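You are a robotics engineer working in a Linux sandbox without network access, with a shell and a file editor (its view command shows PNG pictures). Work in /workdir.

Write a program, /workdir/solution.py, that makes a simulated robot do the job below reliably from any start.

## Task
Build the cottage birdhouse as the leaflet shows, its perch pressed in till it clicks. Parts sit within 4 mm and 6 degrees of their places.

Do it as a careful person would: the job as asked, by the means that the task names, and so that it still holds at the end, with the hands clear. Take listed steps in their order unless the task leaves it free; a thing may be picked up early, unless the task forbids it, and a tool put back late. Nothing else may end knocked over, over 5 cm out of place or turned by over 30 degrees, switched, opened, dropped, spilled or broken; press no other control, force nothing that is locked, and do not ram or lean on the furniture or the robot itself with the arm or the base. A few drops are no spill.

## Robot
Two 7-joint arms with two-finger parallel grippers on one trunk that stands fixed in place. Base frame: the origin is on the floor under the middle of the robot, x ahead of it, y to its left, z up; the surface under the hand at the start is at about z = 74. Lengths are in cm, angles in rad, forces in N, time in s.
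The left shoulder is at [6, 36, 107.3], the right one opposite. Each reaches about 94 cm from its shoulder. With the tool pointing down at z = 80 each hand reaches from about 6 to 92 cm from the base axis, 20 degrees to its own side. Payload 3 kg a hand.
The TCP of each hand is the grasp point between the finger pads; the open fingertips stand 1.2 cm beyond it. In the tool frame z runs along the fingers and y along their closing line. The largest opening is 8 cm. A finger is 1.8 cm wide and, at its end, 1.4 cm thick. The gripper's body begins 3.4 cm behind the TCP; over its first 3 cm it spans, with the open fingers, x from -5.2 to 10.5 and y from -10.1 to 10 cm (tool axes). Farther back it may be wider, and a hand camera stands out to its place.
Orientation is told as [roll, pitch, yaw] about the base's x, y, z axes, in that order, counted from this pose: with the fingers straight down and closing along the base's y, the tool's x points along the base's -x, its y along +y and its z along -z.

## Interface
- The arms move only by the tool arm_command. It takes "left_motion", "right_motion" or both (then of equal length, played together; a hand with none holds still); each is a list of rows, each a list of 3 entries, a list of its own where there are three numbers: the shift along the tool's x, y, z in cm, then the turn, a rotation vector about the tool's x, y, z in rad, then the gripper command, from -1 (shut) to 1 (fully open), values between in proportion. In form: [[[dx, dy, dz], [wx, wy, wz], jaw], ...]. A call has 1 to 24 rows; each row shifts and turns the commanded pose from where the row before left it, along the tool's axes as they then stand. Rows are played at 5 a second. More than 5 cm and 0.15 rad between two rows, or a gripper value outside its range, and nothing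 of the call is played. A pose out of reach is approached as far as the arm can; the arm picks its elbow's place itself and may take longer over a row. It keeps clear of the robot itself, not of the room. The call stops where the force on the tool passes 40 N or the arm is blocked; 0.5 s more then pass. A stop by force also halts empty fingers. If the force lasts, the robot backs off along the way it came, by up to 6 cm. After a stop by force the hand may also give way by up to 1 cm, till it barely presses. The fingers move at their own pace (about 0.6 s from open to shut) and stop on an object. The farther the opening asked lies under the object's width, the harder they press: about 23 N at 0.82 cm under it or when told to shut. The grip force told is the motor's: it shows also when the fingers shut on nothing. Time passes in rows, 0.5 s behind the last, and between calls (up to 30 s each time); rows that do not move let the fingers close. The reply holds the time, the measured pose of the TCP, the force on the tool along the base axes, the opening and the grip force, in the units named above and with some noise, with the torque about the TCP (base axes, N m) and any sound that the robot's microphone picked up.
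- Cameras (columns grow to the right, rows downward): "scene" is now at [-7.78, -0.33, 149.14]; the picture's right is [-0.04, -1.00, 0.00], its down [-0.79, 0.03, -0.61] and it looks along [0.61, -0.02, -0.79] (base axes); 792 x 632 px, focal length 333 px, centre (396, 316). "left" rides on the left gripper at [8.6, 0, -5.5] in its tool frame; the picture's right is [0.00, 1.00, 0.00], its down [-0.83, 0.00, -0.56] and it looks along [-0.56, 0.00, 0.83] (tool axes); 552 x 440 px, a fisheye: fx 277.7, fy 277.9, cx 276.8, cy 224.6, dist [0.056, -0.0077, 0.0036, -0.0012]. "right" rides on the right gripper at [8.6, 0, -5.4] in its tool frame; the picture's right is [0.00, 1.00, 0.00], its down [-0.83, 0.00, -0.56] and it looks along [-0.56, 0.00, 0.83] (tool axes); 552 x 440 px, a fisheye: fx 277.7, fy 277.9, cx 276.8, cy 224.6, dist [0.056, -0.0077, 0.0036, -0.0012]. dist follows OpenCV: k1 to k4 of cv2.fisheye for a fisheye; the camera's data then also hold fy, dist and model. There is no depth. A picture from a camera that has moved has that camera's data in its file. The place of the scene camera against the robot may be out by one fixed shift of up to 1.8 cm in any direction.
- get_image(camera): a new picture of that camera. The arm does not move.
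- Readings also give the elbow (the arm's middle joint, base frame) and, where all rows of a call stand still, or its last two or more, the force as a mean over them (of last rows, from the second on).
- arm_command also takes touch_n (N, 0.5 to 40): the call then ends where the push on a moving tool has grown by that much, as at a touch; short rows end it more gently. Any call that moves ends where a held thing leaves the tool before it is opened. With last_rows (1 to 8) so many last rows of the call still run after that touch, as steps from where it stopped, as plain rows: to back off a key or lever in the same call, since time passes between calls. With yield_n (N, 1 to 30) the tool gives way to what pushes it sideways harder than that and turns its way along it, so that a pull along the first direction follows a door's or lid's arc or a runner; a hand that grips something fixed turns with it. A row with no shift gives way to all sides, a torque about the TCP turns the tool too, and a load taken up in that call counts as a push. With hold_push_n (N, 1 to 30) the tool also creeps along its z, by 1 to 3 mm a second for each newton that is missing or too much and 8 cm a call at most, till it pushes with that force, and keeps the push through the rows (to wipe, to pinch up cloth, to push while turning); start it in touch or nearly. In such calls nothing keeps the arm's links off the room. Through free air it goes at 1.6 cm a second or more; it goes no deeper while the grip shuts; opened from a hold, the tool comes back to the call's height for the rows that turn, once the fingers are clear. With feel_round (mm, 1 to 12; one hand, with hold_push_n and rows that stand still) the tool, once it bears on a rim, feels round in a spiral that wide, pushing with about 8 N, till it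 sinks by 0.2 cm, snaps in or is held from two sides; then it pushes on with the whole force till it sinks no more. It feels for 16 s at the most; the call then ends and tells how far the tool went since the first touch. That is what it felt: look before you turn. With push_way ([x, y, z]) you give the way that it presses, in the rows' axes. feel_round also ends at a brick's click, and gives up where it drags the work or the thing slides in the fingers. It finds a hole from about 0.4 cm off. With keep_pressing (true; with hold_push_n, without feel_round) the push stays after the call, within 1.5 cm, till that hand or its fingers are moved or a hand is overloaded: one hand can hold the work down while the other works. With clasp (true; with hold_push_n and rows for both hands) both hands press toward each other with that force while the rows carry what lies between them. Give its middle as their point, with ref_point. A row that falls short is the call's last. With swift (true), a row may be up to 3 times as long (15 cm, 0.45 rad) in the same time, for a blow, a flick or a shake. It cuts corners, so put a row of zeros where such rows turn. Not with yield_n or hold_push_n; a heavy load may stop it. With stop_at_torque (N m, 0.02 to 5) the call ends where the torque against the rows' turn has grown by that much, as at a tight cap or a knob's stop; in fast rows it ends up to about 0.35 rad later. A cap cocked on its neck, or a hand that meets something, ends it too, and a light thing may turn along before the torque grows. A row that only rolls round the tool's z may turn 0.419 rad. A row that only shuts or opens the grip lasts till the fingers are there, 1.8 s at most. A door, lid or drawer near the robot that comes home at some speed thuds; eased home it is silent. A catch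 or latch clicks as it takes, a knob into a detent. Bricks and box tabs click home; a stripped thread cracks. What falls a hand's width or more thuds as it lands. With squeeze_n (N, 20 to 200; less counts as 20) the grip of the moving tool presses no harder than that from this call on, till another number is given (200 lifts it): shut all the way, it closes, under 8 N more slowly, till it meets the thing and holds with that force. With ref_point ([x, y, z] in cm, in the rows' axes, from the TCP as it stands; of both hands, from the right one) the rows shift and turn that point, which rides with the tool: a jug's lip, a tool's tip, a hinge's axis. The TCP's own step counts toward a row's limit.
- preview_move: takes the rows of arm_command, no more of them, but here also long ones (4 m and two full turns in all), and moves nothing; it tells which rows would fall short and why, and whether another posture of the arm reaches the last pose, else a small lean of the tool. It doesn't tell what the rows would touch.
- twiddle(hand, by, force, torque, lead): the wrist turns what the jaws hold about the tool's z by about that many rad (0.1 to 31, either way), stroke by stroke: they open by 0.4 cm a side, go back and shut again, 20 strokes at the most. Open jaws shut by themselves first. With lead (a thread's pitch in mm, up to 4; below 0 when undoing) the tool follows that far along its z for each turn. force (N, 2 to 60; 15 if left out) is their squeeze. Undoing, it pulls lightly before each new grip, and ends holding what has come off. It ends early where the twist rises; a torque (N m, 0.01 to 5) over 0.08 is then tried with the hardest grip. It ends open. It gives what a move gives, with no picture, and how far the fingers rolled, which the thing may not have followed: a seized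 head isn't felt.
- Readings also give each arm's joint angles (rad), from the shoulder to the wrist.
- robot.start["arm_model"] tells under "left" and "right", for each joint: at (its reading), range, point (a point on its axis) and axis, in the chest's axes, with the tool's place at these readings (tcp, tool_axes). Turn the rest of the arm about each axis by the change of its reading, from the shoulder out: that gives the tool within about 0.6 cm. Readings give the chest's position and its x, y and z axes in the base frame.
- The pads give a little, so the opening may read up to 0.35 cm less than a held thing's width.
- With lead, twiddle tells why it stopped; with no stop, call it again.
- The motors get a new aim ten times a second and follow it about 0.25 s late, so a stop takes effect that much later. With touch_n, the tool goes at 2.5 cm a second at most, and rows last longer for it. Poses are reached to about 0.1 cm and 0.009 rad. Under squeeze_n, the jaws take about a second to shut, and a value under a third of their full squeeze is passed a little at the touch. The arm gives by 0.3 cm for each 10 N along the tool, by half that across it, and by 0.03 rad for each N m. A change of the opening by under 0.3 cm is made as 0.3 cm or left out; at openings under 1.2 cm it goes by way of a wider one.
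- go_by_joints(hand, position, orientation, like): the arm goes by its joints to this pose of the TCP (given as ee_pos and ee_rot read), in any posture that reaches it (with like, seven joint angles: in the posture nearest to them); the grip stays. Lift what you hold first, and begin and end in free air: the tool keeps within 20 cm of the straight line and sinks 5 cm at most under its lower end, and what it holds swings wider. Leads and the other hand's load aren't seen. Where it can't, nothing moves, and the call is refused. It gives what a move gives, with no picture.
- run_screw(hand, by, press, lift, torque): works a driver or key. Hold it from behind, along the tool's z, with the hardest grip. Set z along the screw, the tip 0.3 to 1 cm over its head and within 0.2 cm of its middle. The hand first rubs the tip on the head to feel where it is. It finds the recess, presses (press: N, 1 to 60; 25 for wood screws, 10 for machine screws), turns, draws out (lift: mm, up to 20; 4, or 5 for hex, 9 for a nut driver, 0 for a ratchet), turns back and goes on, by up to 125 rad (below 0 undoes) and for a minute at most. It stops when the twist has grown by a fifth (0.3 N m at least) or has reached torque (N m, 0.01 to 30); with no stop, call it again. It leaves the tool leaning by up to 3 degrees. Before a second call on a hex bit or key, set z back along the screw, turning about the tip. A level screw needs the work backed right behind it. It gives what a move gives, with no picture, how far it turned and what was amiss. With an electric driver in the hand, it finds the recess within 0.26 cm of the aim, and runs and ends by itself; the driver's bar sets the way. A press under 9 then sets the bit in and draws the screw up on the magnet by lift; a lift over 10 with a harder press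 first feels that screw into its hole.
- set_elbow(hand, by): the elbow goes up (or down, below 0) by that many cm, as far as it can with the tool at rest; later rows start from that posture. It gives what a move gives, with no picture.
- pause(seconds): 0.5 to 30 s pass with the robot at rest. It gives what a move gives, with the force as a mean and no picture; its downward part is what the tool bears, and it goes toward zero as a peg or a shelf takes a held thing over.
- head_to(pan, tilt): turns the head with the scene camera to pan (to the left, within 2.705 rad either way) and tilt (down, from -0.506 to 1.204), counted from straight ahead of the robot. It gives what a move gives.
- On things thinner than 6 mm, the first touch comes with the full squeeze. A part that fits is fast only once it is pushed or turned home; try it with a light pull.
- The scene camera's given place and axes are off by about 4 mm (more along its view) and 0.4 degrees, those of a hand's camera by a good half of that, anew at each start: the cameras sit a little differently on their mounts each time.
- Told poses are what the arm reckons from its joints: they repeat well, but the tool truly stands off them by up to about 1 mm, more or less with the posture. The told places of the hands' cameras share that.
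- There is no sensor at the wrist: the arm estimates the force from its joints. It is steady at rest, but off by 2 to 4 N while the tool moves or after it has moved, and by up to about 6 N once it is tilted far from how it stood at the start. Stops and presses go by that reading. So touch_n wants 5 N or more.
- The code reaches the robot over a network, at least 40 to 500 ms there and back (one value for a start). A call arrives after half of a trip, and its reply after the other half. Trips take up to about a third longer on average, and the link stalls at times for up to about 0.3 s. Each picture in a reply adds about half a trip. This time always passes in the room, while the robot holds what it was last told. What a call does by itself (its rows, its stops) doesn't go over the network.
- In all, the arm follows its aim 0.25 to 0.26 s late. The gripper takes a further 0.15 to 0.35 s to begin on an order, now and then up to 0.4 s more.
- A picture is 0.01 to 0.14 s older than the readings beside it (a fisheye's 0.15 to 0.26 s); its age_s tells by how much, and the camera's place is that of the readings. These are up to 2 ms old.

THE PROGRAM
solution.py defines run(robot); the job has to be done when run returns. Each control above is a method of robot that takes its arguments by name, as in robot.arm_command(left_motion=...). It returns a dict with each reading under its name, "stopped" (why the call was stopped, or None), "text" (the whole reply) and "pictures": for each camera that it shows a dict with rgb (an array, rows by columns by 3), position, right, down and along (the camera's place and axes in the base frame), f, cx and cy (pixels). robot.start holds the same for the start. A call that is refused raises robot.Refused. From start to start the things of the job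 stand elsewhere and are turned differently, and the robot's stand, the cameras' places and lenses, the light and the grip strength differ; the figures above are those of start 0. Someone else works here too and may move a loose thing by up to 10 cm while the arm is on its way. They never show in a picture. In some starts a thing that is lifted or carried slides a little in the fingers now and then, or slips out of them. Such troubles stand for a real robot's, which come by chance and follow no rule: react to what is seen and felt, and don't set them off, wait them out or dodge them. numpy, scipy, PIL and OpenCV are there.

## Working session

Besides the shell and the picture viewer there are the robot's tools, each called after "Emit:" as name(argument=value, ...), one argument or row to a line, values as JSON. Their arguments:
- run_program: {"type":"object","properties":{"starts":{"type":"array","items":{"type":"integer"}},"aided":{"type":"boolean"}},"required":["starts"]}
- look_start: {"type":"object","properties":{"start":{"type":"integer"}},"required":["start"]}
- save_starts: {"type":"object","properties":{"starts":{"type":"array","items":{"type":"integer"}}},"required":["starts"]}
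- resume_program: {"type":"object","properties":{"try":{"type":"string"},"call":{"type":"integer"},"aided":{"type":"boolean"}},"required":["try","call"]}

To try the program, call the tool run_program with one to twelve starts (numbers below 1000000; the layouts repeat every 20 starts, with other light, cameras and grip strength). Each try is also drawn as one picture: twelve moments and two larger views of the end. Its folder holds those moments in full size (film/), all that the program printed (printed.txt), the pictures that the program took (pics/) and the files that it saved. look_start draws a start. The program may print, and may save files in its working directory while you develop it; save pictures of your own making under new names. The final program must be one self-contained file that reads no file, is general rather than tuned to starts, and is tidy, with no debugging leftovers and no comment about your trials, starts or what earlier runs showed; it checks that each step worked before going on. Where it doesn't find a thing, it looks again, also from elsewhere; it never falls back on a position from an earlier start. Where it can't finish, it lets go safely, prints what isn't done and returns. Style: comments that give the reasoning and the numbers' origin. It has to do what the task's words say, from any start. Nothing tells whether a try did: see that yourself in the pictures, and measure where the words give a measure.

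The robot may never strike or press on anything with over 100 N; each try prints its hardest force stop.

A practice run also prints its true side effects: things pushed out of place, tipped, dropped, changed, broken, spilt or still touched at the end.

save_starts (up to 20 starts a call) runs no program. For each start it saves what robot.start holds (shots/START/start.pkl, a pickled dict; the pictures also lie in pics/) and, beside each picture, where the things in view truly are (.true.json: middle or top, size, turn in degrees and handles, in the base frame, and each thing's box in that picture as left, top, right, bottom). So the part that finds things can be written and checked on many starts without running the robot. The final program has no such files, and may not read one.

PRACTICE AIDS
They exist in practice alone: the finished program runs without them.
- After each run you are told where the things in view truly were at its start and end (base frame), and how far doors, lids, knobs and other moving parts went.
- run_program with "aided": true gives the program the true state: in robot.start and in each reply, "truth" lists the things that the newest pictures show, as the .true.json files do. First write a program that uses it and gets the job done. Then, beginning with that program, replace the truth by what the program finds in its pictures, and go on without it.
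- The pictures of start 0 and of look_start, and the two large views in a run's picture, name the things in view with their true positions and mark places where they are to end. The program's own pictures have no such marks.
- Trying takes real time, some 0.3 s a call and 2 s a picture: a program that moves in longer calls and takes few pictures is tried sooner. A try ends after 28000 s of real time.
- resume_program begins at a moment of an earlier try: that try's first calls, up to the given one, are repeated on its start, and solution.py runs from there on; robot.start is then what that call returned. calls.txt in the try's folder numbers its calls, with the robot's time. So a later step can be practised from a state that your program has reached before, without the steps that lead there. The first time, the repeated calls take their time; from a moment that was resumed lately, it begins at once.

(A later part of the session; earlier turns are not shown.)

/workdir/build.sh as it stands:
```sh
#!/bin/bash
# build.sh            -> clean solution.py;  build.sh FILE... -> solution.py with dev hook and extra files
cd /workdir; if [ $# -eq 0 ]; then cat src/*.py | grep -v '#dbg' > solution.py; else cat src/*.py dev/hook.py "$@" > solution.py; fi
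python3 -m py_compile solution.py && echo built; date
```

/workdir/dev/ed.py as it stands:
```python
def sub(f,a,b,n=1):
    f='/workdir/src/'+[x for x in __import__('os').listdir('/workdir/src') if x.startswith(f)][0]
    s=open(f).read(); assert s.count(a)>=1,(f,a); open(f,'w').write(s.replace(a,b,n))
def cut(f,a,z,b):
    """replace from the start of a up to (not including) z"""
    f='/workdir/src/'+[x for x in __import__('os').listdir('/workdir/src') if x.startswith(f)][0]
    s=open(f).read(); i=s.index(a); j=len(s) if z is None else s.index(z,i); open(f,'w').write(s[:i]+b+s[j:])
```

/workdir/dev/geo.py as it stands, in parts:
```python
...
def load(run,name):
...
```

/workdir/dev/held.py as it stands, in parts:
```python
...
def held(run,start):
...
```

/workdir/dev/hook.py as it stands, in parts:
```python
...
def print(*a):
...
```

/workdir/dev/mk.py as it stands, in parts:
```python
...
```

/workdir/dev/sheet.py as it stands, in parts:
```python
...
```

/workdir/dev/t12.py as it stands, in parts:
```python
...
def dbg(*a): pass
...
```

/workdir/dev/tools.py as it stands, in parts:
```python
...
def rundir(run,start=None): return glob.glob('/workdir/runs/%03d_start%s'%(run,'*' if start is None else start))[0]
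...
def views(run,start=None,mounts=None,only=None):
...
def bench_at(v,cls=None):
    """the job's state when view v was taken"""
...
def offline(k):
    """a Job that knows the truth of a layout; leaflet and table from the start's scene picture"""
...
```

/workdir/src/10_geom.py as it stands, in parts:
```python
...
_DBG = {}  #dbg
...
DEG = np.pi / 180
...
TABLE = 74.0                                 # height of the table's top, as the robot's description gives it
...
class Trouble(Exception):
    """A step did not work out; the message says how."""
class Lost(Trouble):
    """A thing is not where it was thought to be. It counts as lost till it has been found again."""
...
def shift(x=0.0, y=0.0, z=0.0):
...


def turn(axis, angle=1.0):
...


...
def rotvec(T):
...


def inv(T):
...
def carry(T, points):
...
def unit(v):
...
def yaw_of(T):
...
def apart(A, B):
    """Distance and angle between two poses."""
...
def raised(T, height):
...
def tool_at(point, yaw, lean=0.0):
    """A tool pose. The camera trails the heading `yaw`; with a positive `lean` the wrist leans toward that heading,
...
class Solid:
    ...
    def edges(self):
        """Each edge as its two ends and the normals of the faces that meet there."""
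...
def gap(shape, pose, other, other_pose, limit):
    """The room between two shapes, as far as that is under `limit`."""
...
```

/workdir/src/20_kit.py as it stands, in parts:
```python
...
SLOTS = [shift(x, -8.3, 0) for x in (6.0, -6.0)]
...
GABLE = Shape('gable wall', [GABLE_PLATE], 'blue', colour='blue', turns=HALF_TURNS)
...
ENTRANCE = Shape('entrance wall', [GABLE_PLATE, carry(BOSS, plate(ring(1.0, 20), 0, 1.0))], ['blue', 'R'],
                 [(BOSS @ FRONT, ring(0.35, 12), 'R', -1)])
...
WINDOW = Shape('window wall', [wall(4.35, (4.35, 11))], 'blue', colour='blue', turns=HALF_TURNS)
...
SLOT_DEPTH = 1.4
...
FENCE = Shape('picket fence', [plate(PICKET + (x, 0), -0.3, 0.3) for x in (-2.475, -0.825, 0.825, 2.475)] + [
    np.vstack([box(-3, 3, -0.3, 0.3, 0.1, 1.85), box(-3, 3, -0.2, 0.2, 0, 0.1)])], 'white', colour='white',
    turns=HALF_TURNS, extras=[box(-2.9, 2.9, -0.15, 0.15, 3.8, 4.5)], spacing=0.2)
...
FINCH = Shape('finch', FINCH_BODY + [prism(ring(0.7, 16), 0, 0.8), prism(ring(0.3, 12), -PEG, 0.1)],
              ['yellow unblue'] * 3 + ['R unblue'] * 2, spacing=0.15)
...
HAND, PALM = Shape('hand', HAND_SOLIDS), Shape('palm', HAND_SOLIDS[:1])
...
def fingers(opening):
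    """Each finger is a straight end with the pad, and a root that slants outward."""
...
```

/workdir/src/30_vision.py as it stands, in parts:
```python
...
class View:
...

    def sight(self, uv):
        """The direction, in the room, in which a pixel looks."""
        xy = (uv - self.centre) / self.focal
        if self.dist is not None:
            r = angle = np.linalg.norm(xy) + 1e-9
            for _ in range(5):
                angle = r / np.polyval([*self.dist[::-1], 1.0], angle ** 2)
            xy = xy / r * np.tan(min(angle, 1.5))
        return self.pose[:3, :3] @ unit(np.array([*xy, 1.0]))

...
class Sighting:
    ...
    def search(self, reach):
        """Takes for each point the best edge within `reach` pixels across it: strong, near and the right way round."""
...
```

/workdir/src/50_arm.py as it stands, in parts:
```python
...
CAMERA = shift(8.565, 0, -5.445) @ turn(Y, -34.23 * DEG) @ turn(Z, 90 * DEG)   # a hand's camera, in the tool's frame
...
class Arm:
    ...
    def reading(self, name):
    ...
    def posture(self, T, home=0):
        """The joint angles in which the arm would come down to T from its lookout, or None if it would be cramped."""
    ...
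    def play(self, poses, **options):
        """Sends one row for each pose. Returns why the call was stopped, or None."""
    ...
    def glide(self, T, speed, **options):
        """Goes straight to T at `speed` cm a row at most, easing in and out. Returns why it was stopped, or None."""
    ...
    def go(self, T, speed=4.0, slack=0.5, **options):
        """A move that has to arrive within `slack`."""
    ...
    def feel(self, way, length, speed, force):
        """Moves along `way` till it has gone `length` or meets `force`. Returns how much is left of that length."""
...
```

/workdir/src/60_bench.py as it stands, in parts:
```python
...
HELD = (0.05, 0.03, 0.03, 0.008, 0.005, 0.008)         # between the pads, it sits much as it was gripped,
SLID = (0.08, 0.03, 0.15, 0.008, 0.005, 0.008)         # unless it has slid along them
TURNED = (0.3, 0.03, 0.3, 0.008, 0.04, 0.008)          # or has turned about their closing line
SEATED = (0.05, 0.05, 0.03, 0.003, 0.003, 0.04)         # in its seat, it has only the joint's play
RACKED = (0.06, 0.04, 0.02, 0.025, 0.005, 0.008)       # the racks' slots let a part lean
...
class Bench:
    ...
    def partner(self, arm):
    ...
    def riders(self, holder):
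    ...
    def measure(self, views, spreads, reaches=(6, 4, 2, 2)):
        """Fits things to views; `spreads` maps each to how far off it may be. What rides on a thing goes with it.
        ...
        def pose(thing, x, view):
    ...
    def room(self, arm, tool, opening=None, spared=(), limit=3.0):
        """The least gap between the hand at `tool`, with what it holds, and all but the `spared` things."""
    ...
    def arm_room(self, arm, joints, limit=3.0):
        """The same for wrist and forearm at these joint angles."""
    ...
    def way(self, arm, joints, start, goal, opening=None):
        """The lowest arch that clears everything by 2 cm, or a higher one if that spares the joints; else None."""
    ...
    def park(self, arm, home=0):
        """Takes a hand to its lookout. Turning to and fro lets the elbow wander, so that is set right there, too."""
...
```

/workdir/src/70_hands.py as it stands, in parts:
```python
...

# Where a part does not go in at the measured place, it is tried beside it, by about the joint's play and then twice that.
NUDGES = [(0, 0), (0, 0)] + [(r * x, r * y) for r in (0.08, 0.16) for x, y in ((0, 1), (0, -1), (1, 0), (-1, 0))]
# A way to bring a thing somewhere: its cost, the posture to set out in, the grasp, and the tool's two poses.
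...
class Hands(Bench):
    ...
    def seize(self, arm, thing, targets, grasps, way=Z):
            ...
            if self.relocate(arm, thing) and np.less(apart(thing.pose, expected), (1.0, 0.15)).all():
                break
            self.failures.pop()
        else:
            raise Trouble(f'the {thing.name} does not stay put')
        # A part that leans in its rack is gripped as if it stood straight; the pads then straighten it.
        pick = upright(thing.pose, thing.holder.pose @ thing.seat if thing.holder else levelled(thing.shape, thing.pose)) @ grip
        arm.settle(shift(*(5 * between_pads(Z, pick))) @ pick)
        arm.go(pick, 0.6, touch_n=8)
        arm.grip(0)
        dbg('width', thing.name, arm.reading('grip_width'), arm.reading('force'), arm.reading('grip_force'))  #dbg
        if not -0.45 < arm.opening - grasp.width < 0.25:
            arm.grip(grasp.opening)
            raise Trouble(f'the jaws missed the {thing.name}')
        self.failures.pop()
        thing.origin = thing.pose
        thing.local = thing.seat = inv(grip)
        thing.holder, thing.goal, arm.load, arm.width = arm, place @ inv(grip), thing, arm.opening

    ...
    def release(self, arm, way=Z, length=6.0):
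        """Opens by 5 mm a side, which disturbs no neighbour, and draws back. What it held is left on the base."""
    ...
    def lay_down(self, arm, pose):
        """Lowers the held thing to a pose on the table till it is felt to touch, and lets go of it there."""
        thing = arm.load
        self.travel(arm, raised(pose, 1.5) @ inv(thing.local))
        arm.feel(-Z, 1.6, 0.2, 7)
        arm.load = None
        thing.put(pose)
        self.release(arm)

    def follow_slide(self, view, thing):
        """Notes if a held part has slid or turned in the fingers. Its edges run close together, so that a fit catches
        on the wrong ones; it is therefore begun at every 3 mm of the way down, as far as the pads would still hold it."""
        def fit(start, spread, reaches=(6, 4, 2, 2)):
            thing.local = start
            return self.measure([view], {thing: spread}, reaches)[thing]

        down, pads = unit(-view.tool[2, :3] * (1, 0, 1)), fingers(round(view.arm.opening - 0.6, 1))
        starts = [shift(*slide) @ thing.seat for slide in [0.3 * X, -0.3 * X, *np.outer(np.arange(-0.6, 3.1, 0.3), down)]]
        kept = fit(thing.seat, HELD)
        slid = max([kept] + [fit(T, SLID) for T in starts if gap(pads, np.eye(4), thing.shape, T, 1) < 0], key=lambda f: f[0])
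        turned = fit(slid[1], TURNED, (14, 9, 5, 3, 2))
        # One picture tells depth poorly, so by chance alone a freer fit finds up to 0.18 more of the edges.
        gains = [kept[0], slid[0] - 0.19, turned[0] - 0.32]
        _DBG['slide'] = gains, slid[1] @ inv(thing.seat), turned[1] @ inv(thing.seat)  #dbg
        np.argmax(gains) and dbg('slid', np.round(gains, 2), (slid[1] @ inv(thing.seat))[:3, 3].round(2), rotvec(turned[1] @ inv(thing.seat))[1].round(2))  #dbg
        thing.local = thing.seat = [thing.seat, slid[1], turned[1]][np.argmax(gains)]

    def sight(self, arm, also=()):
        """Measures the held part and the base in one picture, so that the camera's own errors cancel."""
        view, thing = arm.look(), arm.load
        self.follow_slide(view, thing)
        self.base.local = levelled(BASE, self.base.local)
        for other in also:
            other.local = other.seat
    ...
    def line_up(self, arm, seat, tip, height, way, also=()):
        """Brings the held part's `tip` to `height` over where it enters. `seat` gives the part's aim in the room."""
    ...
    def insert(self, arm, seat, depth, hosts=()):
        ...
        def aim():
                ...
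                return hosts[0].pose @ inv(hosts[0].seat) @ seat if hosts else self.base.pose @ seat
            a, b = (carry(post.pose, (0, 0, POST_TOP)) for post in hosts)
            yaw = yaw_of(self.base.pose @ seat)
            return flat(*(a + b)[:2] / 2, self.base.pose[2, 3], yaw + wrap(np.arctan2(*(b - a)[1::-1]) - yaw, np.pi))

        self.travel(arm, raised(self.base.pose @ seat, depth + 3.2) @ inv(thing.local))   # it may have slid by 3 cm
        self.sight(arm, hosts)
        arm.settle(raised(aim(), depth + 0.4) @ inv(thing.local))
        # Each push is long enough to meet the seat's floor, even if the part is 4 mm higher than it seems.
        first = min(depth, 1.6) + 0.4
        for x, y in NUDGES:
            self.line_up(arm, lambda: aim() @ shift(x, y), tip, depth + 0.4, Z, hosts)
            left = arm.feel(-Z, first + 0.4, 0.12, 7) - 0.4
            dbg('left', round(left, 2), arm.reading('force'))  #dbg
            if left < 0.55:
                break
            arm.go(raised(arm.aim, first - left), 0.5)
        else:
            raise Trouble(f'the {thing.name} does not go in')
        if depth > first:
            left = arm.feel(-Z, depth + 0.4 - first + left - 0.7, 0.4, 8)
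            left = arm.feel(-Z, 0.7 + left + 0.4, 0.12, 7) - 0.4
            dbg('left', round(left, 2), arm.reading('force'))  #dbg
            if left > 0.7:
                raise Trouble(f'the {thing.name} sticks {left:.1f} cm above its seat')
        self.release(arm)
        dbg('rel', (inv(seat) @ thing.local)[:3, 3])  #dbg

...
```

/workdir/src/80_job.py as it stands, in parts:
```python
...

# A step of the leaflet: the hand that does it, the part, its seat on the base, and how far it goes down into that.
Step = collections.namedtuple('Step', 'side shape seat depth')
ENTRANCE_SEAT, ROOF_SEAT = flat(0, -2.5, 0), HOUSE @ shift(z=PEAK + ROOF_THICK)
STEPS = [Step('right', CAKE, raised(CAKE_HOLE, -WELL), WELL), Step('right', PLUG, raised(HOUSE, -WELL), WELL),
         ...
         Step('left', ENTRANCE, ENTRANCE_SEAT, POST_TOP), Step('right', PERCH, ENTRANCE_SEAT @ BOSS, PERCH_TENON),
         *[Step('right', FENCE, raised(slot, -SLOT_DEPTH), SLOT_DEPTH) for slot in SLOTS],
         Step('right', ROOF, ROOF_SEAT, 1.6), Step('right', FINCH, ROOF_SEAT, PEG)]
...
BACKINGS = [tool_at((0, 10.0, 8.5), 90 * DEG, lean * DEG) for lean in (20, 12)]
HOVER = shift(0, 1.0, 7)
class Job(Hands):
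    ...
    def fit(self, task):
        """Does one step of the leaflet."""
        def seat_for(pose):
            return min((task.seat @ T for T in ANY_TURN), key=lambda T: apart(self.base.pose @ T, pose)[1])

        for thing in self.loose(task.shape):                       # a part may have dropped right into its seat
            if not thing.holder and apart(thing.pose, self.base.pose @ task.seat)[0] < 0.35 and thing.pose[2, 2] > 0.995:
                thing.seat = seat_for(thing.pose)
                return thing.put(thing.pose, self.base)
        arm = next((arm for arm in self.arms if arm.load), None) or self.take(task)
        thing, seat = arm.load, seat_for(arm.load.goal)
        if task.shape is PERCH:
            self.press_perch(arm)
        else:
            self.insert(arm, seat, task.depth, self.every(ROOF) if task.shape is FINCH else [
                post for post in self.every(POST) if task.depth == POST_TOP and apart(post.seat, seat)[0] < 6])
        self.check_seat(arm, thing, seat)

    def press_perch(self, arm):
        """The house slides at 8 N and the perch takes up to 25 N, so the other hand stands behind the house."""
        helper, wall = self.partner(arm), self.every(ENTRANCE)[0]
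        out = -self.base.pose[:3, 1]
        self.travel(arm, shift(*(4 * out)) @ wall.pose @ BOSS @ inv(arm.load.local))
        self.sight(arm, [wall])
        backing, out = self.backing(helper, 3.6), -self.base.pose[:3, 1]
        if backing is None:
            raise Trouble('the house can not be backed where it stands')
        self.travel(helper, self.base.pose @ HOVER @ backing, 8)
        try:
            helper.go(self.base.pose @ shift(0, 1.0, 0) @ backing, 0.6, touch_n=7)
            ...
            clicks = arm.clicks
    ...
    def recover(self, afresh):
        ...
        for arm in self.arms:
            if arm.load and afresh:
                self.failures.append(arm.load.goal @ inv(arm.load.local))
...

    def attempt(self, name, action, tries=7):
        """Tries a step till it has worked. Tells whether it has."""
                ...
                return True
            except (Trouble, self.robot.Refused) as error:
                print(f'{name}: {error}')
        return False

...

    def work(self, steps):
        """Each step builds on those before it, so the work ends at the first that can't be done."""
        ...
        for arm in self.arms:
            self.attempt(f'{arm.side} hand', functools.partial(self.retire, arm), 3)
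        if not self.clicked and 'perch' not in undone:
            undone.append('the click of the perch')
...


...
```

View /workdir/view/a.png

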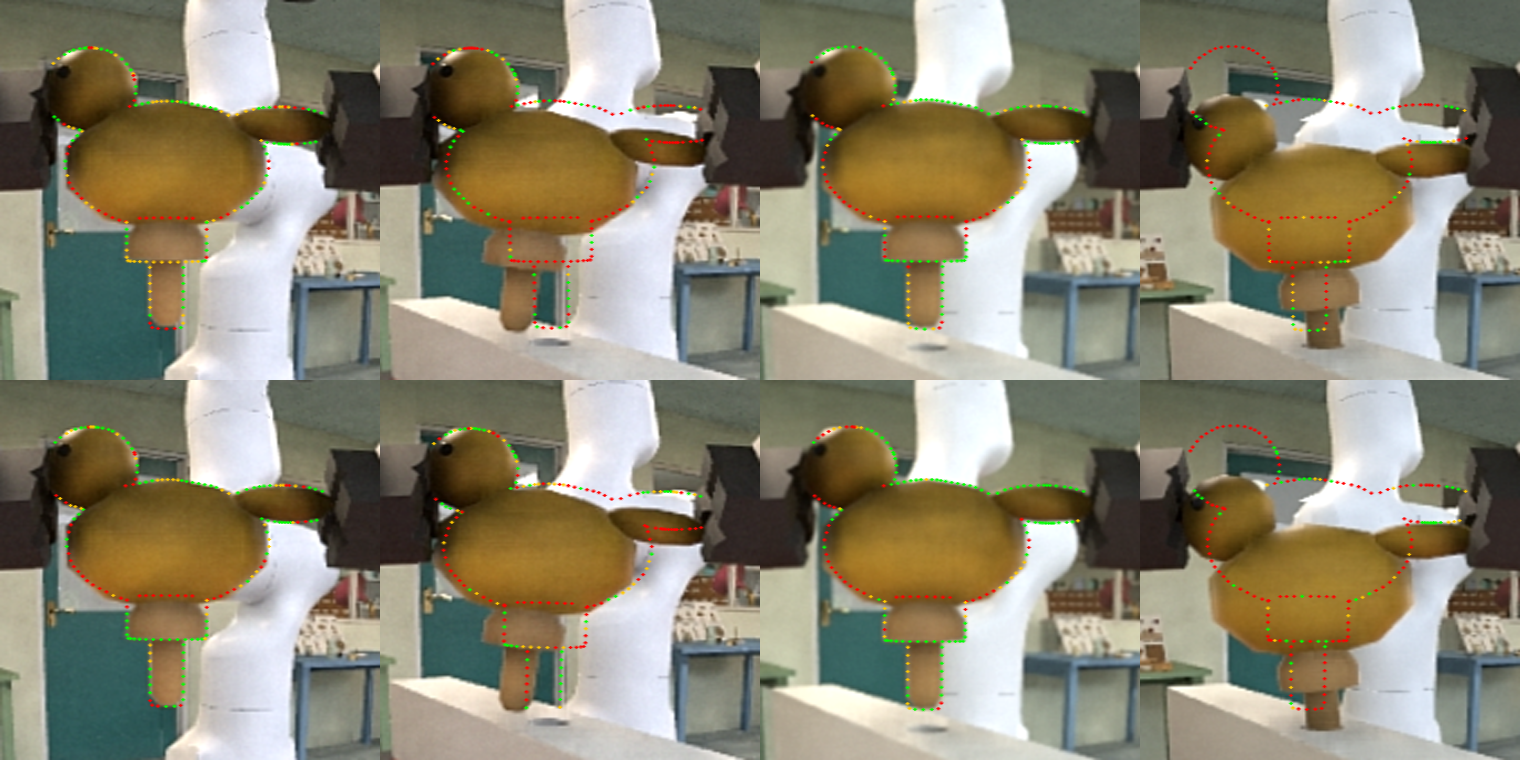

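```bash
cd /workdir; cat > /tmp/e.py <<'EOF'
exec(open('/workdir/dev/ed.py').read())
cut('70','    def follow_slide(','    def sight(','''    def follow_slide(self, view, thing):
        """Notes if a held part has slid or turned in the fingers. Its edges run close together, so that a fit catches
        on the wrong ones; it is therefore begun at every 3 mm of the way down, as far as the pads would still hold it."""
        def best(starts, spread, reaches=(6, 4, 2, 2)):
            fits = [self.measure([view], {thing: spread}, reaches)[thing] for thing.local in starts]
            return max(fits, key=lambda fit: fit[0])

        down, pads = unit(-view.tool[2, :3] * (1, 0, 1)), fingers(round(view.arm.opening - 0.6, 1))
        starts = [shift(*slide) @ thing.seat for slide in [0.3 * X, -0.3 * X, *np.outer(np.arange(-0.6, 3.1, 0.3), down)]]
        starts = [thing.seat] + [T for T in starts if gap(pads, np.eye(4), thing.shape, T, 1) < 0]
        kept, slid = best(starts[:1], HELD), best(starts, SLID)
        # One picture tells depth poorly, so by chance alone a freer fit finds more of the edges. That is taken off.
        if thing.shape is FINCH:             # held at two round ends, it readily pitches by up to 8 degrees
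            chance = 0.08
            turned = best([turn(thing.seat[:3, 1], angle) @ T for angle in (0, 0.1, -0.1) for T in starts], PITCHED, (9, 5, 3, 2))
        else:
            chance = 0.19
            turned = best([turn(Y, angle) @ slid[1] for angle in (0, 0.12, -0.12, 0.24, -0.24)], TURNED, (14, 9, 5, 3, 2))
        gains = [kept[0], slid[0] - chance, turned[0] - 1.7 * chance]
        _DBG['slide'] = gains, slid[1] @ inv(thing.seat), turned[1] @ inv(thing.seat)  #dbg
        np.argmax(gains) and dbg('slid', np.round(gains, 2), (slid[1] @ inv(thing.seat))[:3, 3].round(2), rotvec(turned[1] @ inv(thing.seat)).round(2))  #dbg
        thing.local = thing.seat = [thing.seat, slid[1], turned[1]][np.argmax(gains)]

''')
sub('60',"SEATED = ","PITCHED = (0.15, 0.15, 0.15, 0.06, 0.02, 0.06)         # or, if it is round, about another axis\nSEATED = ")
EOF
python3 /tmp/e.py; cat > dev/t16.py <<'EOF'
# the held finch against the truth
exec(open('/workdir/dev/t12.py').read().split("if __name__=='__main__':\n    R=[]")[0])
for d in sorted(sum([glob.glob('/workdir/runs/%s_*'%r) for r in sys.argv[1:]],[])):
    run,s=int(os.path.basename(d)[:3]),int(d.split('start')[1]); seen=set()
    for v in held(run,s):
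        if v.shape is not FINCH: continue
        t=[t for t in v.log['truth'] if 'finch' in t['name']][0]; key=(tuple((v.true/.3).round()),t['tilt']//4)
        if key in seen or len(seen)>3: continue
        seen.add(key); b=bench_at(v); th=v.arm.load; th.seat=v.seat0; v.arm.opening=round(v.log['opening'],1)
        t0=time.time(); b.follow_slide(v,th); g,A,B=DBG['slide']; t0=time.time()-t0
        f=lambda L:' '.join('%.1f'%x for x in inv(v.tool@L)[:3,:3]@(carry(v.tool@L,(-.1,0,1.4))-t['centre']))+' t%d'%(np.arccos((v.tool@L)[2,2])/DEG)
        print(s,v.n,'t',t['tilt'],np.round(g,2),'kept',f(v.seat0),'| took',f(th.seat) if np.argmax(g) else '','%.1fs'%t0,flush=True)
EOF
(python3 dev/t16.py 028 026 > /tmp/a.txt & python3 dev/t16.py 029 >/tmp/b.txt; wait); cat /tmp/a.txt /tmp/b.txt
```

```text
107 94 t 1 [0.73 0.67 0.61] kept 0.2 0.1 -0.2 t0 | took  1.7s
107 95 t 0 [0.77 0.68 0.64] kept 0.3 0.1 -0.2 t0 | took  1.3s
109 94 t 0 [0.67 0.63 0.62] kept 0.3 0.1 -0.0 t0 | took  1.3s
110 79 t 0 [0.47 0.75 0.68] kept 0.0 -0.0 0.2 t0 | took -0.2 0.0 -0.0 t0 1.1s
112 84 t 0 [0.74 0.65 0.62] kept 0.3 -0.0 0.0 t0 | took  1.4s
112 85 t 0 [0.72 0.65 0.63] kept 0.2 -0.0 0.0 t0 | took  1.3s
117 90 t 1 [0.72 0.7  0.61] kept 0.3 -0.0 -0.1 t0 | took  1.3s
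122 114 t 1 [0.75 0.68 0.63] kept 0.2 -0.0 -0.1 t0 | took  1.3s
200 89 t 0 [0.65 0.66 0.6 ] kept 0.3 -0.1 0.0 t0 | took 0.3 -0.0 -0.1 t0 1.5s
200 90 t 1 [0.72 0.66 0.63] kept 0.3 -0.0 0.0 t0 | took  1.3s
201 98 t 1 [0.77 0.67 0.62] kept 0.3 0.0 -0.1 t0 | took  1.3s
201 99 t 7 [0.46 0.4  0.63] kept 0.1 0.1 0.3 t0 | took 0.3 0.1 -0.0 t7 1.4s
201 101 t 7 [0.48 0.42 0.62] kept 0.0 0.1 0.2 t0 | took 0.3 -0.1 -0.0 t7 1.3s
201 102 t 7 [0.52 0.43 0.66] kept 0.1 0.1 0.2 t0 | took 0.3 0.2 -0.1 t7 1.3s
203 81 t 0 [0.51 0.66 0.59] kept 0.4 0.1 0.2 t0 | took 0.3 0.2 -0.0 t0 1.3s
204 89 t 5 [0.31 0.33 0.67] kept 0.4 -0.1 0.8 t0 | took 0.3 -0.1 0.0 t4 1.2s
204 90 t 5 [0.37 0.37 0.65] kept 0.4 -0.0 0.9 t0 | took 0.3 -0.0 0.0 t4 1.2s
204 91 t 5 [0.37 0.37 0.67] kept 0.4 -0.0 0.8 t0 | took 0.3 -0.0 -0.0 t4 1.2s
204 92 t 5 [0.31 0.4  0.63] kept 0.4 -0.0 0.9 t0 | took 0.3 -0.0 0.0 t4 1.2s
205 88 t 0 [0.72 0.66 0.62] kept 0.3 0.3 -0.2 t0 | took  1.2s
206 94 t 5 [0.35 0.38 0.58] kept 0.1 0.1 0.1 t0 | took 0.3 0.1 -0.2 t4 1.1s
206 102 t 6 [0.42 0.42 0.61] kept 0.1 0.2 0.1 t0 | took 0.2 -0.0 -0.1 t6 1.1s
206 143 t 1 [0.75 0.66 0.64] kept 0.3 0.0 -0.2 t0 | took  1.2s
208 96 t 0 [0.76 0.7  0.64] kept 0.3 -0.0 0.0 t0 | took  1.2s
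208 97 t 0 [0.79 0.72 0.69] kept 0.2 -0.0 -0.0 t0 | took  1.2s
211 84 t 0 [0.63 0.63 0.63] kept 0.3 0.1 0.1 t0 | took  1.2s
211 85 t 1 [0.62 0.65 0.59] kept 0.2 -0.0 0.1 t0 | took 0.2 0.1 -0.1 t0 1.3s
214 91 t 0 [0.7  0.63 0.58] kept 0.3 -0.1 -0.1 t0 | took  1.2s
216 110 t 0 [0.66 0.63 0.61] kept 0.3 0.1 -0.3 t0 | took  1.3s
```

```bash
cd /workdir; cat > dev/nudge.py <<'EOF'
# which nudge worked, in the base's and in the tool's frame
exec(open('/workdir/dev/tools.py').read())
import re
for d in sorted(sum([glob.glob('/workdir/runs/%s_*'%r) for r in sys.argv[2:]],[])):
    L=pickle.load(open(d+'/views.pkl','rb')); step='';P=[];n=None
    for l in open(d+'/log.txt'):
        if l.startswith('=='): step=l[3:].split(' call')[0];P=[]
        m=re.search(r'\. fit (\d+)',l)
        if m: n=int(m[1])
        m=re.search(r'\. left (-?[\d.]+)',l)
        if m: P.append(float(m[1]))
        if '. rel ' in l and sys.argv[1] in step:
            k=sum(x>=.55 for x in P); st=L[n]['state']; a=st['arms'][L[n]['side']=='right']; T=L[n]['pose']@st['things'][a['load']][1]
            v=T[:3,:3]@np.r_[NUDGES[min(k,9)],0]; B=st['things'][0][1]; cam=carry(L[n]['pose']@CAMERA,(0,0,0))-T[:3,3]; c=unit(cam*(1,1,0))
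            if k>1: print(d[-3:],step,k,'base',(v@B[:3,:3])[:2].round(2),'toward cam %.2f'%(v@c),'side %.2f'%np.cross(c,v)[2],[round(x,1) for x in P[:k]])
EOF
for k in fence post wall finch; do python3 dev/nudge.py $k 026 027 028 029; done
```

```text
112 picket fence 1 2 base [-0.    0.08] toward cam -0.08 side 0.00 [1.3, 1.2]
117 picket fence 1 3 base [0.   0.08] toward cam -0.08 side 0.00 [1.4, 1.4, 1.3]
122 picket fence 1 3 base [0.   0.08] toward cam -0.08 side -0.00 [1.4, 1.3, 1.3]
122 picket fence 2 7 base [-0.    0.16] toward cam -0.16 side 0.00 [1.3, 1.4, 1.3, 1.2, 1.3, 1.4, 1.3]
200 picket fence 1 3 base [-0.    0.08] toward cam -0.08 side 0.00 [1.4, 1.4, 1.4]
208 picket fence 1 3 base [-0.    0.08] toward cam -0.08 side -0.00 [1.4, 1.3, 1.4]
216 picket fence 1 3 base [0.   0.08] toward cam -0.08 side 0.00 [1.4, 1.3, 1.4]
110 corner post 1 2 base [-0.08 -0.  ] toward cam 0.08 side -0.00 [0.8, 0.9]
122 corner post 4 3 base [-0.    0.08] toward cam -0.00 side -0.08 [1.1, 1.0, 1.1]
216 corner post 1 3 base [ 0.08 -0.  ] toward cam -0.08 side 0.00 [1.1, 0.9, 1.1]
201 window wall 1 8 base [ 0.   -0.16] toward cam -0.16 side 0.00 [1.4, 1.3, 1.3, 1.3, 1.4, 1.4, 1.3, 1.3]
205 entrance wall 2 base [0.   0.08] toward cam -0.00 side -0.08 [1.4, 1.4]
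206 window wall 1 2 base [ 0.08 -0.  ] toward cam -0.00 side -0.08 [1.4, 1.4]
216 window wall 1 4 base [ 0.   -0.08] toward cam -0.08 side 0.00 [1.2, 1.3, 1.3, 1.3]
122 finch 2 base [0.04 0.07] toward cam 0.08 side -0.00 [1.3, 1.3]
205 finch 2 base [0.04 0.07] toward cam 0.08 side -0.00 [1.2, 1.2]
```

```bash
cd /workdir; grep -hE "^[a-z].*: " runs/02[689]_*/log.txt | grep -v "^Not done" | cut -c1-130 | sed -E 's/[0-9.]+ cm and [0-9.]+ rad/N/' | sort | uniq -c | sort -rn | head -40; grep -E "width" runs/02[689]_*/log.txt | awk '$NF<20' | cut -c1-120
```

```text
     10 finch: the finch does not go in
      3 gable wall: there is no way to move the gable wall
      3 gable wall: the gable wall does not sit in the fingers as it should
      3 finch: there is no clear way for the right hand
      3 base: the views of the right camera do not agree
      2 window wall 1: there is no way to move the window wall
      2 perch: there is no way to take the perch
      2 gable wall: there is no way to take the gable wall
      2 finch: the base is not where it should be
      2 corner post 2: the right hand fell N short: stopped in row 12 (right hand): the force on the tool changed by as 
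      1 window wall 1: there is no way to take the window wall
      1 window wall 1: the window wall sticks 8.8 cm above its seat
      1 window wall 1: the window wall sticks 8.7 cm above its seat
      1 window wall 1: the window wall sticks 8.0 cm above its seat
      1 window wall 1: the jaws missed the window wall
      1 roof: the roof has slipped out of the fingers
      1 picket fence 2: the picket fence has slipped out of the fingers
      1 perch: the house can not be backed where it stands
      1 gable wall: the gable wall sticks 9.3 cm above its seat
      1 gable wall: the gable wall sticks 9.1 cm above its seat
      1 gable wall: the gable wall sticks 9.0 cm above its seat
      1 finch: the finch will not line up
      1 finch: the finch has slipped out of the fingers
      1 entrance wall: the entrance wall will not line up
      1 corner post 2: the right hand fell N short: stopped in row 11 (right hand): the force on the tool changed by as 
      1 corner post 2: the corner post has slipped out of the fingers
      1 corner post 1: the corner post has slipped out of the fingers
      1 base: there is no way to move the finch
      1 base: the right hand fell N short: stopped in row 10 (right hand): the force on the tool changed by as much as w
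      1 base: the finch has slipped out of the fingers
      1 base: the base has slipped out of the fingers
```

```bash
cd /workdir; for p in "fell .* short" "no way to take the perch" "can not be backed" "entrance wall will not" "no way to move the finch" "no clear way for the right"; do for f in $(grep -lE "$p" runs/02[689]_*/log.txt); do echo "#### $f"; grep -m1 -B4 -A3 -E "$p" $f | cut -c1-170; done; done
```

```text
#### runs/028_start122/log.txt
   . calib right [-0.013  0.262 -0.046 -0.001 -0.003  0.001 -0.014 -0.336 -0.096 -0.003  0.001 -0.   ] [1. 1. 1. 1. 1. 1. 1.]
   . plan base right 3.9 1 [54.306 -5.63  76.207] -94 90
   . locate 9 base 1.0 0.92 [1.92] True
   . call 51 arm_command stopped: stopped in row 10 (right hand): the force on the tool changed by as much as was asked; the commanded pose now lies on the row's line, as
base: the right hand fell 1.2 cm and 0.00 rad short: stopped in row 10 (right hand): the force on the tool changed by as much as was asked; the commanded pose now lies on
== base call 52 clock 26.9 113.0 cpu 17
   . site [53. -3.] -90 []
   . plan base right 4.1 1 [54.278 -5.699 76.166] 86 -90
#### runs/029_start213/log.txt
   . locate 77 corner post 0.88 0.97 [1.85 1.56] True
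   . plan corner post right 7.0 0 [ 65.831 -21.004  75.619] -136 90
   . locate 78 corner post 0.89 0.96 [1.85 1.68] True
   . call 481 arm_command stopped: stopped in row 12 (right hand): the force on the tool changed by as much as was asked; the commanded pose now lies on the row's line, a
corner post 2: the right hand fell 0.4 cm and 0.01 rad short: stopped in row 12 (right hand): the force on the tool changed by as much as was asked; the commanded pose no
== corner post 2 call 482 clock 928.2 1099.5 cpu 80
   . plan corner post right 10.0 0 [ 65.841 -21.042  75.625] -136 90
   . locate 79 corner post 0.9 0.96 [1.87 1.72] True
#### runs/029_start201/log.txt
   . locate 75 entrance wall 1.0 0.87 [1.87] True
== perch call 487 clock 924.4 864.5 cpu 83
   . plan perch right 4.5 0 [ 34.28  -19.997  75.601] 2 -180
   . locate 76 perch 0.89 0.96 [1.51 1.85 1.35] True
perch: there is no way to take the perch
== perch call 496 clock 933.2 942.6 cpu 83
   . plan perch left 5.4 0 [ 32.579 -19.735  75.599] -177 -180
   . locate 77 perch 0.81 0.93 [1.75 1.58 1.59] True
#### runs/029_start208/log.txt
== perch call 429 clock 940.3 870.6 cpu 42
   . plan perch left 4.9 0 [ 37.563 -16.957  75.601] -143 -179
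   . locate 63 perch 0.33 0.04 [0.37 0.22 0.34] False
   . seek perch [64, 65, 66, 67] 0.86 0.85 (array([ 38.6, -14.5,  74.6]), array([-0., -0.,  1.]), True)
perch: there is no way to take the perch
== perch call 458 clock 970.6 1008.7 cpu 45
   . plan perch left 4.9 0 [ 37.813 -14.95   75.614] -151 -179
   . locate 68 perch 0.82 0.93 [1.76 1.52 1.56] True
#### runs/028_start117/log.txt
   . locate 65 perch 0.84 0.14 [0.97 0.91 0.8 ] True
   . width perch 1.2 [0.  1.4 3.1] 31.2
   . fit 66 | base 1.00 0.02 0.01 0.01 r 1 0 -2
   . fit 66 | perch 0.76 0.01 -0.00 0.01 r 0 0 0 | base 1.00 0.00 0.01 0.02 r 0 0 0 | entrance wall 0.91 0.02 -0.03 0.01 r 0 0 -2
perch: the house can not be backed where it stands
== perch call 449 clock 795.3 827.9 cpu 49
   . fit 67 | base 1.00 0.00 0.00 0.00 r 1 0 0
   . fit 67 | perch 0.71 -0.00 0.00 0.01 r 0 0 0 | base 1.00 0.00 0.01 0.01 r 0 0 0 | entrance wall 0.88 0.02 -0.03 -0.00 r 0 0 4
#### runs/028_start109/log.txt
   . slid [ 0.03 -0.   -0.01] 0.01 [0.9  0.78 0.8  0.77 0.8  0.77 0.62 0.52]
   . fit 62 | base 1.00 -0.01 -0.00 -0.02 r 0 0 0
   . fit 62 | entrance wall 0.91 -0.00 -0.00 -0.00 r 0 0 0 | base 1.00 -0.00 -0.00 -0.03 r 0 0 0 | corner post 0.96 -0.00 -0.00 -0.00 r 0 0 13 | corner post 1.00 -0.01 0.
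   . line_up [ 0.023 -0.198  0.036] [-0.021 -0.001  0.003]
entrance wall: the entrance wall will not line up
== entrance wall call 401 clock 763.3 695.9 cpu 38
   . slid [ 0.01  0.01 -0.01] 0.03 [0.89 0.78 0.79 0.81 0.76 0.69 0.61 0.47]
   . fit 63 | base 1.00 0.02 0.02 -0.02 r 0 0 0
#### runs/029_start208/log.txt
   . plan finch right 4.6 1 [41.831 -4.366 75.35 ] -39 0
   . locate 9 finch 0.47 0.62 [1.08 1.08 0.99 1.09] True
   . plan finch right 4.6 1 [42.373 -3.652 75.348] -39 0
   . locate 10 finch 0.48 0.68 [1.11 1.12 1.06 1.16] True
base: there is no way to move the finch
== base call 56 clock 25.1 133.9 cpu 22
   . site [53. -1.] -90 ['finch']
   . plan finch right 4.6 1 [41.751 -4.076 75.347] -40 0
#### runs/029_start201/log.txt
   . fit 129 | finch 0.36 0.03 -0.01 0.02 r 2 0 -2 | base 0.00 -0.05 0.08 -0.01 r 0 0 2 | roof 0.38 -0.00 -0.00 -0.01 r -1 0 0
finch: the base is not where it should be
   . seek base [130, 131, 132, 133] 1.0 0.42 (array([55. , -2.9, 75.1]), array([-0.,  0.,  1.]), True)
== finch call 817 clock 1446.8 1419.0 cpu 113
finch: there is no clear way for the right hand
   . call 821 arm_command stopped: stopped in row 10 (right hand): the force on the tool changed by as much as was asked; the commanded pose now lies on the row's line, a
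== finch call 823 clock 1455.1 1466.2 cpu 114
   . plan finch right 3.1 0 [ 43.142 -26.911  75.594] 0 120
#### runs/029_start204/log.txt
   . fit 95 | finch 0.36 -0.01 0.00 -0.00 r 0 0 0 | base 0.00 0.01 -0.01 0.01 r 0 0 3 | roof 0.21 0.00 0.00 0.01 r 0 0 6
finch: the base is not where it should be
   . seek base [96, 97, 98, 99] 1.0 0.44 (array([53. , -1. , 75.1]), array([ 0., -0.,  1.]), True)
== finch call 645 clock 1163.1 1134.3 cpu 69
finch: there is no clear way for the right hand
== finch call 646 clock 1171.9 1134.3 cpu 70
finch: there is no clear way for the right hand
== finch call 651 clock 1171.9 1183.9 cpu 71
```

```bash
cd /workdir; cat > /tmp/e.py <<'EOF'
exec(open('/workdir/dev/ed.py').read())
sub('70',"""        arm.go(pick, 0.6, touch_n=8)
        arm.grip(0)
""","""        if arm.glide(pick, 0.6, touch_n=8):  # the fingertips may meet the table a little early; on the thing they stop higher
            grip = grip @ inv(pick) @ arm.pose
        if apart(arm.pose, pick)[0] > 0.6:
            raise Lost(thing.holder or thing) if thing.holder is not self.base else Trouble('the fingers met something')
        arm.grip(0)
""")
cut('70',"        # Each push is long enough","        self.release(arm)\n        dbg('rel'","""        # Each push is long enough to meet the seat's floor, even if the part is 4 mm higher than it seems.
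        first = min(depth, 1.6) + 0.4
        for x, y in NUDGES:
            self.line_up(arm, lambda: aim() @ shift(x, y), tip, depth + 0.4, Z, hosts)
            top = arm.aim[2, 3]
            left = arm.feel(-Z, first + 0.4, 0.12, 7) - 0.4
            if left < 0.55 and depth > first:                      # a wall has found its grooves, and goes on faster
                left = arm.feel(-Z, depth + 0.4 - first + left - 0.7, 0.4, 8)
                left = arm.feel(-Z, 0.7 + left + 0.4, 0.12, 7) - 0.4
            dbg('left', round(left, 2), arm.reading('force'))  #dbg
            if left < 0.55:
                break
            arm.go(raised(arm.aim, top - arm.aim[2, 3]), 0.5)
        else:
            raise Trouble(f'the {thing.name} does not go in')
""")
sub('70',"for r in (0.08, 0.16) for x, y","for r in (0.08, 0.16, 0.26) for x, y")
sub('70',"by about the joint's play and then twice that.","first by about the joint's play.")
sub('80',"""         *[Step('right', FENCE, raised(slot, -SLOT_DEPTH), SLOT_DEPTH) for slot in SLOTS],""","""         *[Step('right', FENCE, slot @ shift(0, 0.05, -SLOT_DEPTH), SLOT_DEPTH) for slot in SLOTS],""")
sub('80',"how far it goes down into that.\n","how far it goes down into that.\n# From the front a held fence looks 0.5 mm farther off than it is, so it is aimed that much to the rear.\n")
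sub('80',"        thing, seat = arm.load, seat_for(arm.load.goal)\n","        thing, seat = arm.load, seat_for(arm.load.goal)\n        self.park(self.partner(arm))\n")
sub('80',"""        back, and will be taken in another way.\"\"\"""","""        back, and will be taken in another way; but not a wall, which might topple.\"\"\"""")
sub('80',"if arm.load and afresh:","if arm.load and afresh and arm.load.shape not in (GABLE, WINDOW, ENTRANCE):")
sub('80',"""            except (Trouble, self.robot.Refused) as error:
""","""            except Exception as error:       # whatever it is, the hands have to be brought to a safe end
                isinstance(error, (Trouble, self.robot.Refused)) or dbg(__import__('traceback').format_exc())  #dbg
""")
sub('80',"""    def work(self, steps):""","""    def let_go(self, arm):
        \"\"\"The last resort: lowers what a hand holds till it rests on something, and opens there.\"\"\"
        if arm.load:
            arm.feel(-Z, arm.pose[2, 3] - TABLE, 0.5, 7)
            self.release(arm)
        self.park(arm)

    def work(self, steps):""")
sub('80',"""            self.attempt(f'{arm.side} hand', functools.partial(self.retire, arm), 3)
""","""            any(self.attempt(f'{arm.side} hand', functools.partial(end, arm), 2) for end in (self.retire, self.let_go))
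""")
EOF
python3 /tmp/e.py; cat > /tmp/q.py <<'EOF'
exec(open('/workdir/dev/tools.py').read())
v=views(28,117)[66]; st=v.log['state']; b=bench_at(v); j=offline(117); j.things=b.things; j.base=b.base; j.table=b.table
C=pickle.load(open(rundir(28,117)+'/calls.pkl','rb')); r=[c for c in C if c[0]<v.log['call']][-1][3]
for a,d in zip(j.arms,st['arms']): a.reply=r; a.aim=d['aim']
for t in j.things:
    if isinstance(t.holder,FakeArm): t.holder=getattr(j,t.holder.side); t.holder.load=t
print(j.base.pose[:3,3],yaw_of(j.base.pose)/DEG,v.side)
arm=j.partner(getattr(j,v.side))
for lean in (28,20,12,5):
    T=tool_at((0,10,8.5),90*DEG,lean*DEG); tool=j.base.pose@T; w=j.way(arm,arm.homes[0],arm.lookout,j.base.pose@HOVER@T,8); q=arm.posture(tool)
    print(lean,w and w.strain,q is not None,j.room(arm,tool,8,j.riders(j.base)),q is not None and j.arm_room(arm,q))
EOF
python3 /tmp/q.py
```

```text
[ 53.001 -13.021  76.125] -90.11401427393841 right
28 None False 3.0 False
20 None False 3.0 False
12 1.8303562346887479 True 3.0 3.0
5 0 True 3.0 3.0
```

```bash
cd /workdir; cat >> /tmp/q.py <<'EOF'
for lean in (20,12,8,5):
    for y in (10,11):
        T=j.base.pose@tool_at((0,y,8.5),90*DEG,lean*DEG); print(lean,y,[(t.name[:6],round(gap(HAND,T,t.shape,t.pose,3),2)) for t in j.riders(j.base) if gap(HAND,T,t.shape,t.pose,3)<2])
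EOF
python3 /tmp/q.py | tail -8 | sed 's/np.float64//g'
```

```text
20 10 [('gable ', (1.44)), ('corner', (1.53)), ('corner', (1.53))]
20 11 [('gable ', (0.88)), ('corner', (1.75)), ('corner', (1.76))]
12 10 [('window', (1.98)), ('window', (1.98)), ('gable ', (0.95)), ('corner', (1.49)), ('corner', (1.49))]
12 11 [('gable ', (1.1)), ('corner', (1.62)), ('corner', (1.62))]
8 10 [('window', (1.73)), ('window', (1.74)), ('entran', (1.93)), ('gable ', (0.38)), ('corner', (1.4)), ('corner', (1.44))]
8 11 [('gable ', (0.91)), ('corner', (1.53)), ('corner', (1.53))]
5 10 [('window', (1.54)), ('window', (1.55)), ('entran', (1.48)), ('gable ', (-0.0)), ('corner', (1.33)), ('corner', (1.32))]
5 11 [('gable ', (0.96)), ('corner', (1.4)), ('corner', (1.42))]
```

```bash
cd /workdir; cat > /tmp/e.py <<'EOF'
exec(open('/workdir/dev/ed.py').read())
sub('80',"""        if backing is None:
            raise Trouble('the house can not be backed where it stands')
""","""        backing = BACKINGS[-1] if backing is None else backing     # it may yet get there out of another posture
""")
EOF
python3 /tmp/e.py; cat dev/dry.sh; bash dev/dry.sh 2>&1 | tail -22 | cut -c1-110; python3 dev/mk.py
```

```text
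cd /workdir; A=${1:-0}; python3 dev/t8.py $(seq $A $((A+9))) > /tmp/a.txt 2>&1 & python3 dev/t8.py $(seq $((A+10)) $((A+19))) > /tmp/b.txt 2>&1; wait; cat /tmp/a.txt /tmp/b.txt | sed 's/picket //g; s/corner //g; s/there is //g; s/ wall//g; s/site //' | cut -c1-220
0: [55. -1.] -90 ['finch'] 9s [window 1: right] [fence 1: left] 
1: [55. -3.] -90 [] 13s [perch: left] 
2: [53. -3.] -90 [] 4s [window 1: right] [perch: left] [fence 1: left] 
3: [55. -7.] -90 ['finch'] 7s [finch: left] 
4: [53. -1.] -90 ['perch'] 4s 
5: [53. -1.] -90 [] 8s 
6: [53. -1.] -90 ['perch'] 5s 
7: [55. -1.] -90 ['finch', 'perch'] 5s [finch: left] 
8: [53. -1.] -90 ['finch'] 6s [perch: left] 
9: [57. -3.] -90 [] 7s 
10: [53. -1.] -90 [] 8s 
11: [53. -5.] -90 [] 5s 
12: [53.  3.] -90 ['finch'] 13s 
13: [53. -3.] -90 ['finch', 'perch'] 5s [finch: left] 
14: [53. -5.] -90 ['perch'] 10s 
15: [53. -1.] -90 ['finch', 'perch'] 5s jump [finch: left] 
16: [53. -1.] -90 [] 11s detour 
17: [ 53. -13.] -90 ['perch'] 12s 
18: [53. -1.] -90 ['perch'] 5s [finch: left] 
19: [53. -1.] -90 [] 5s [perch: left] 
built
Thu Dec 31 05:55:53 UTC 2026
```

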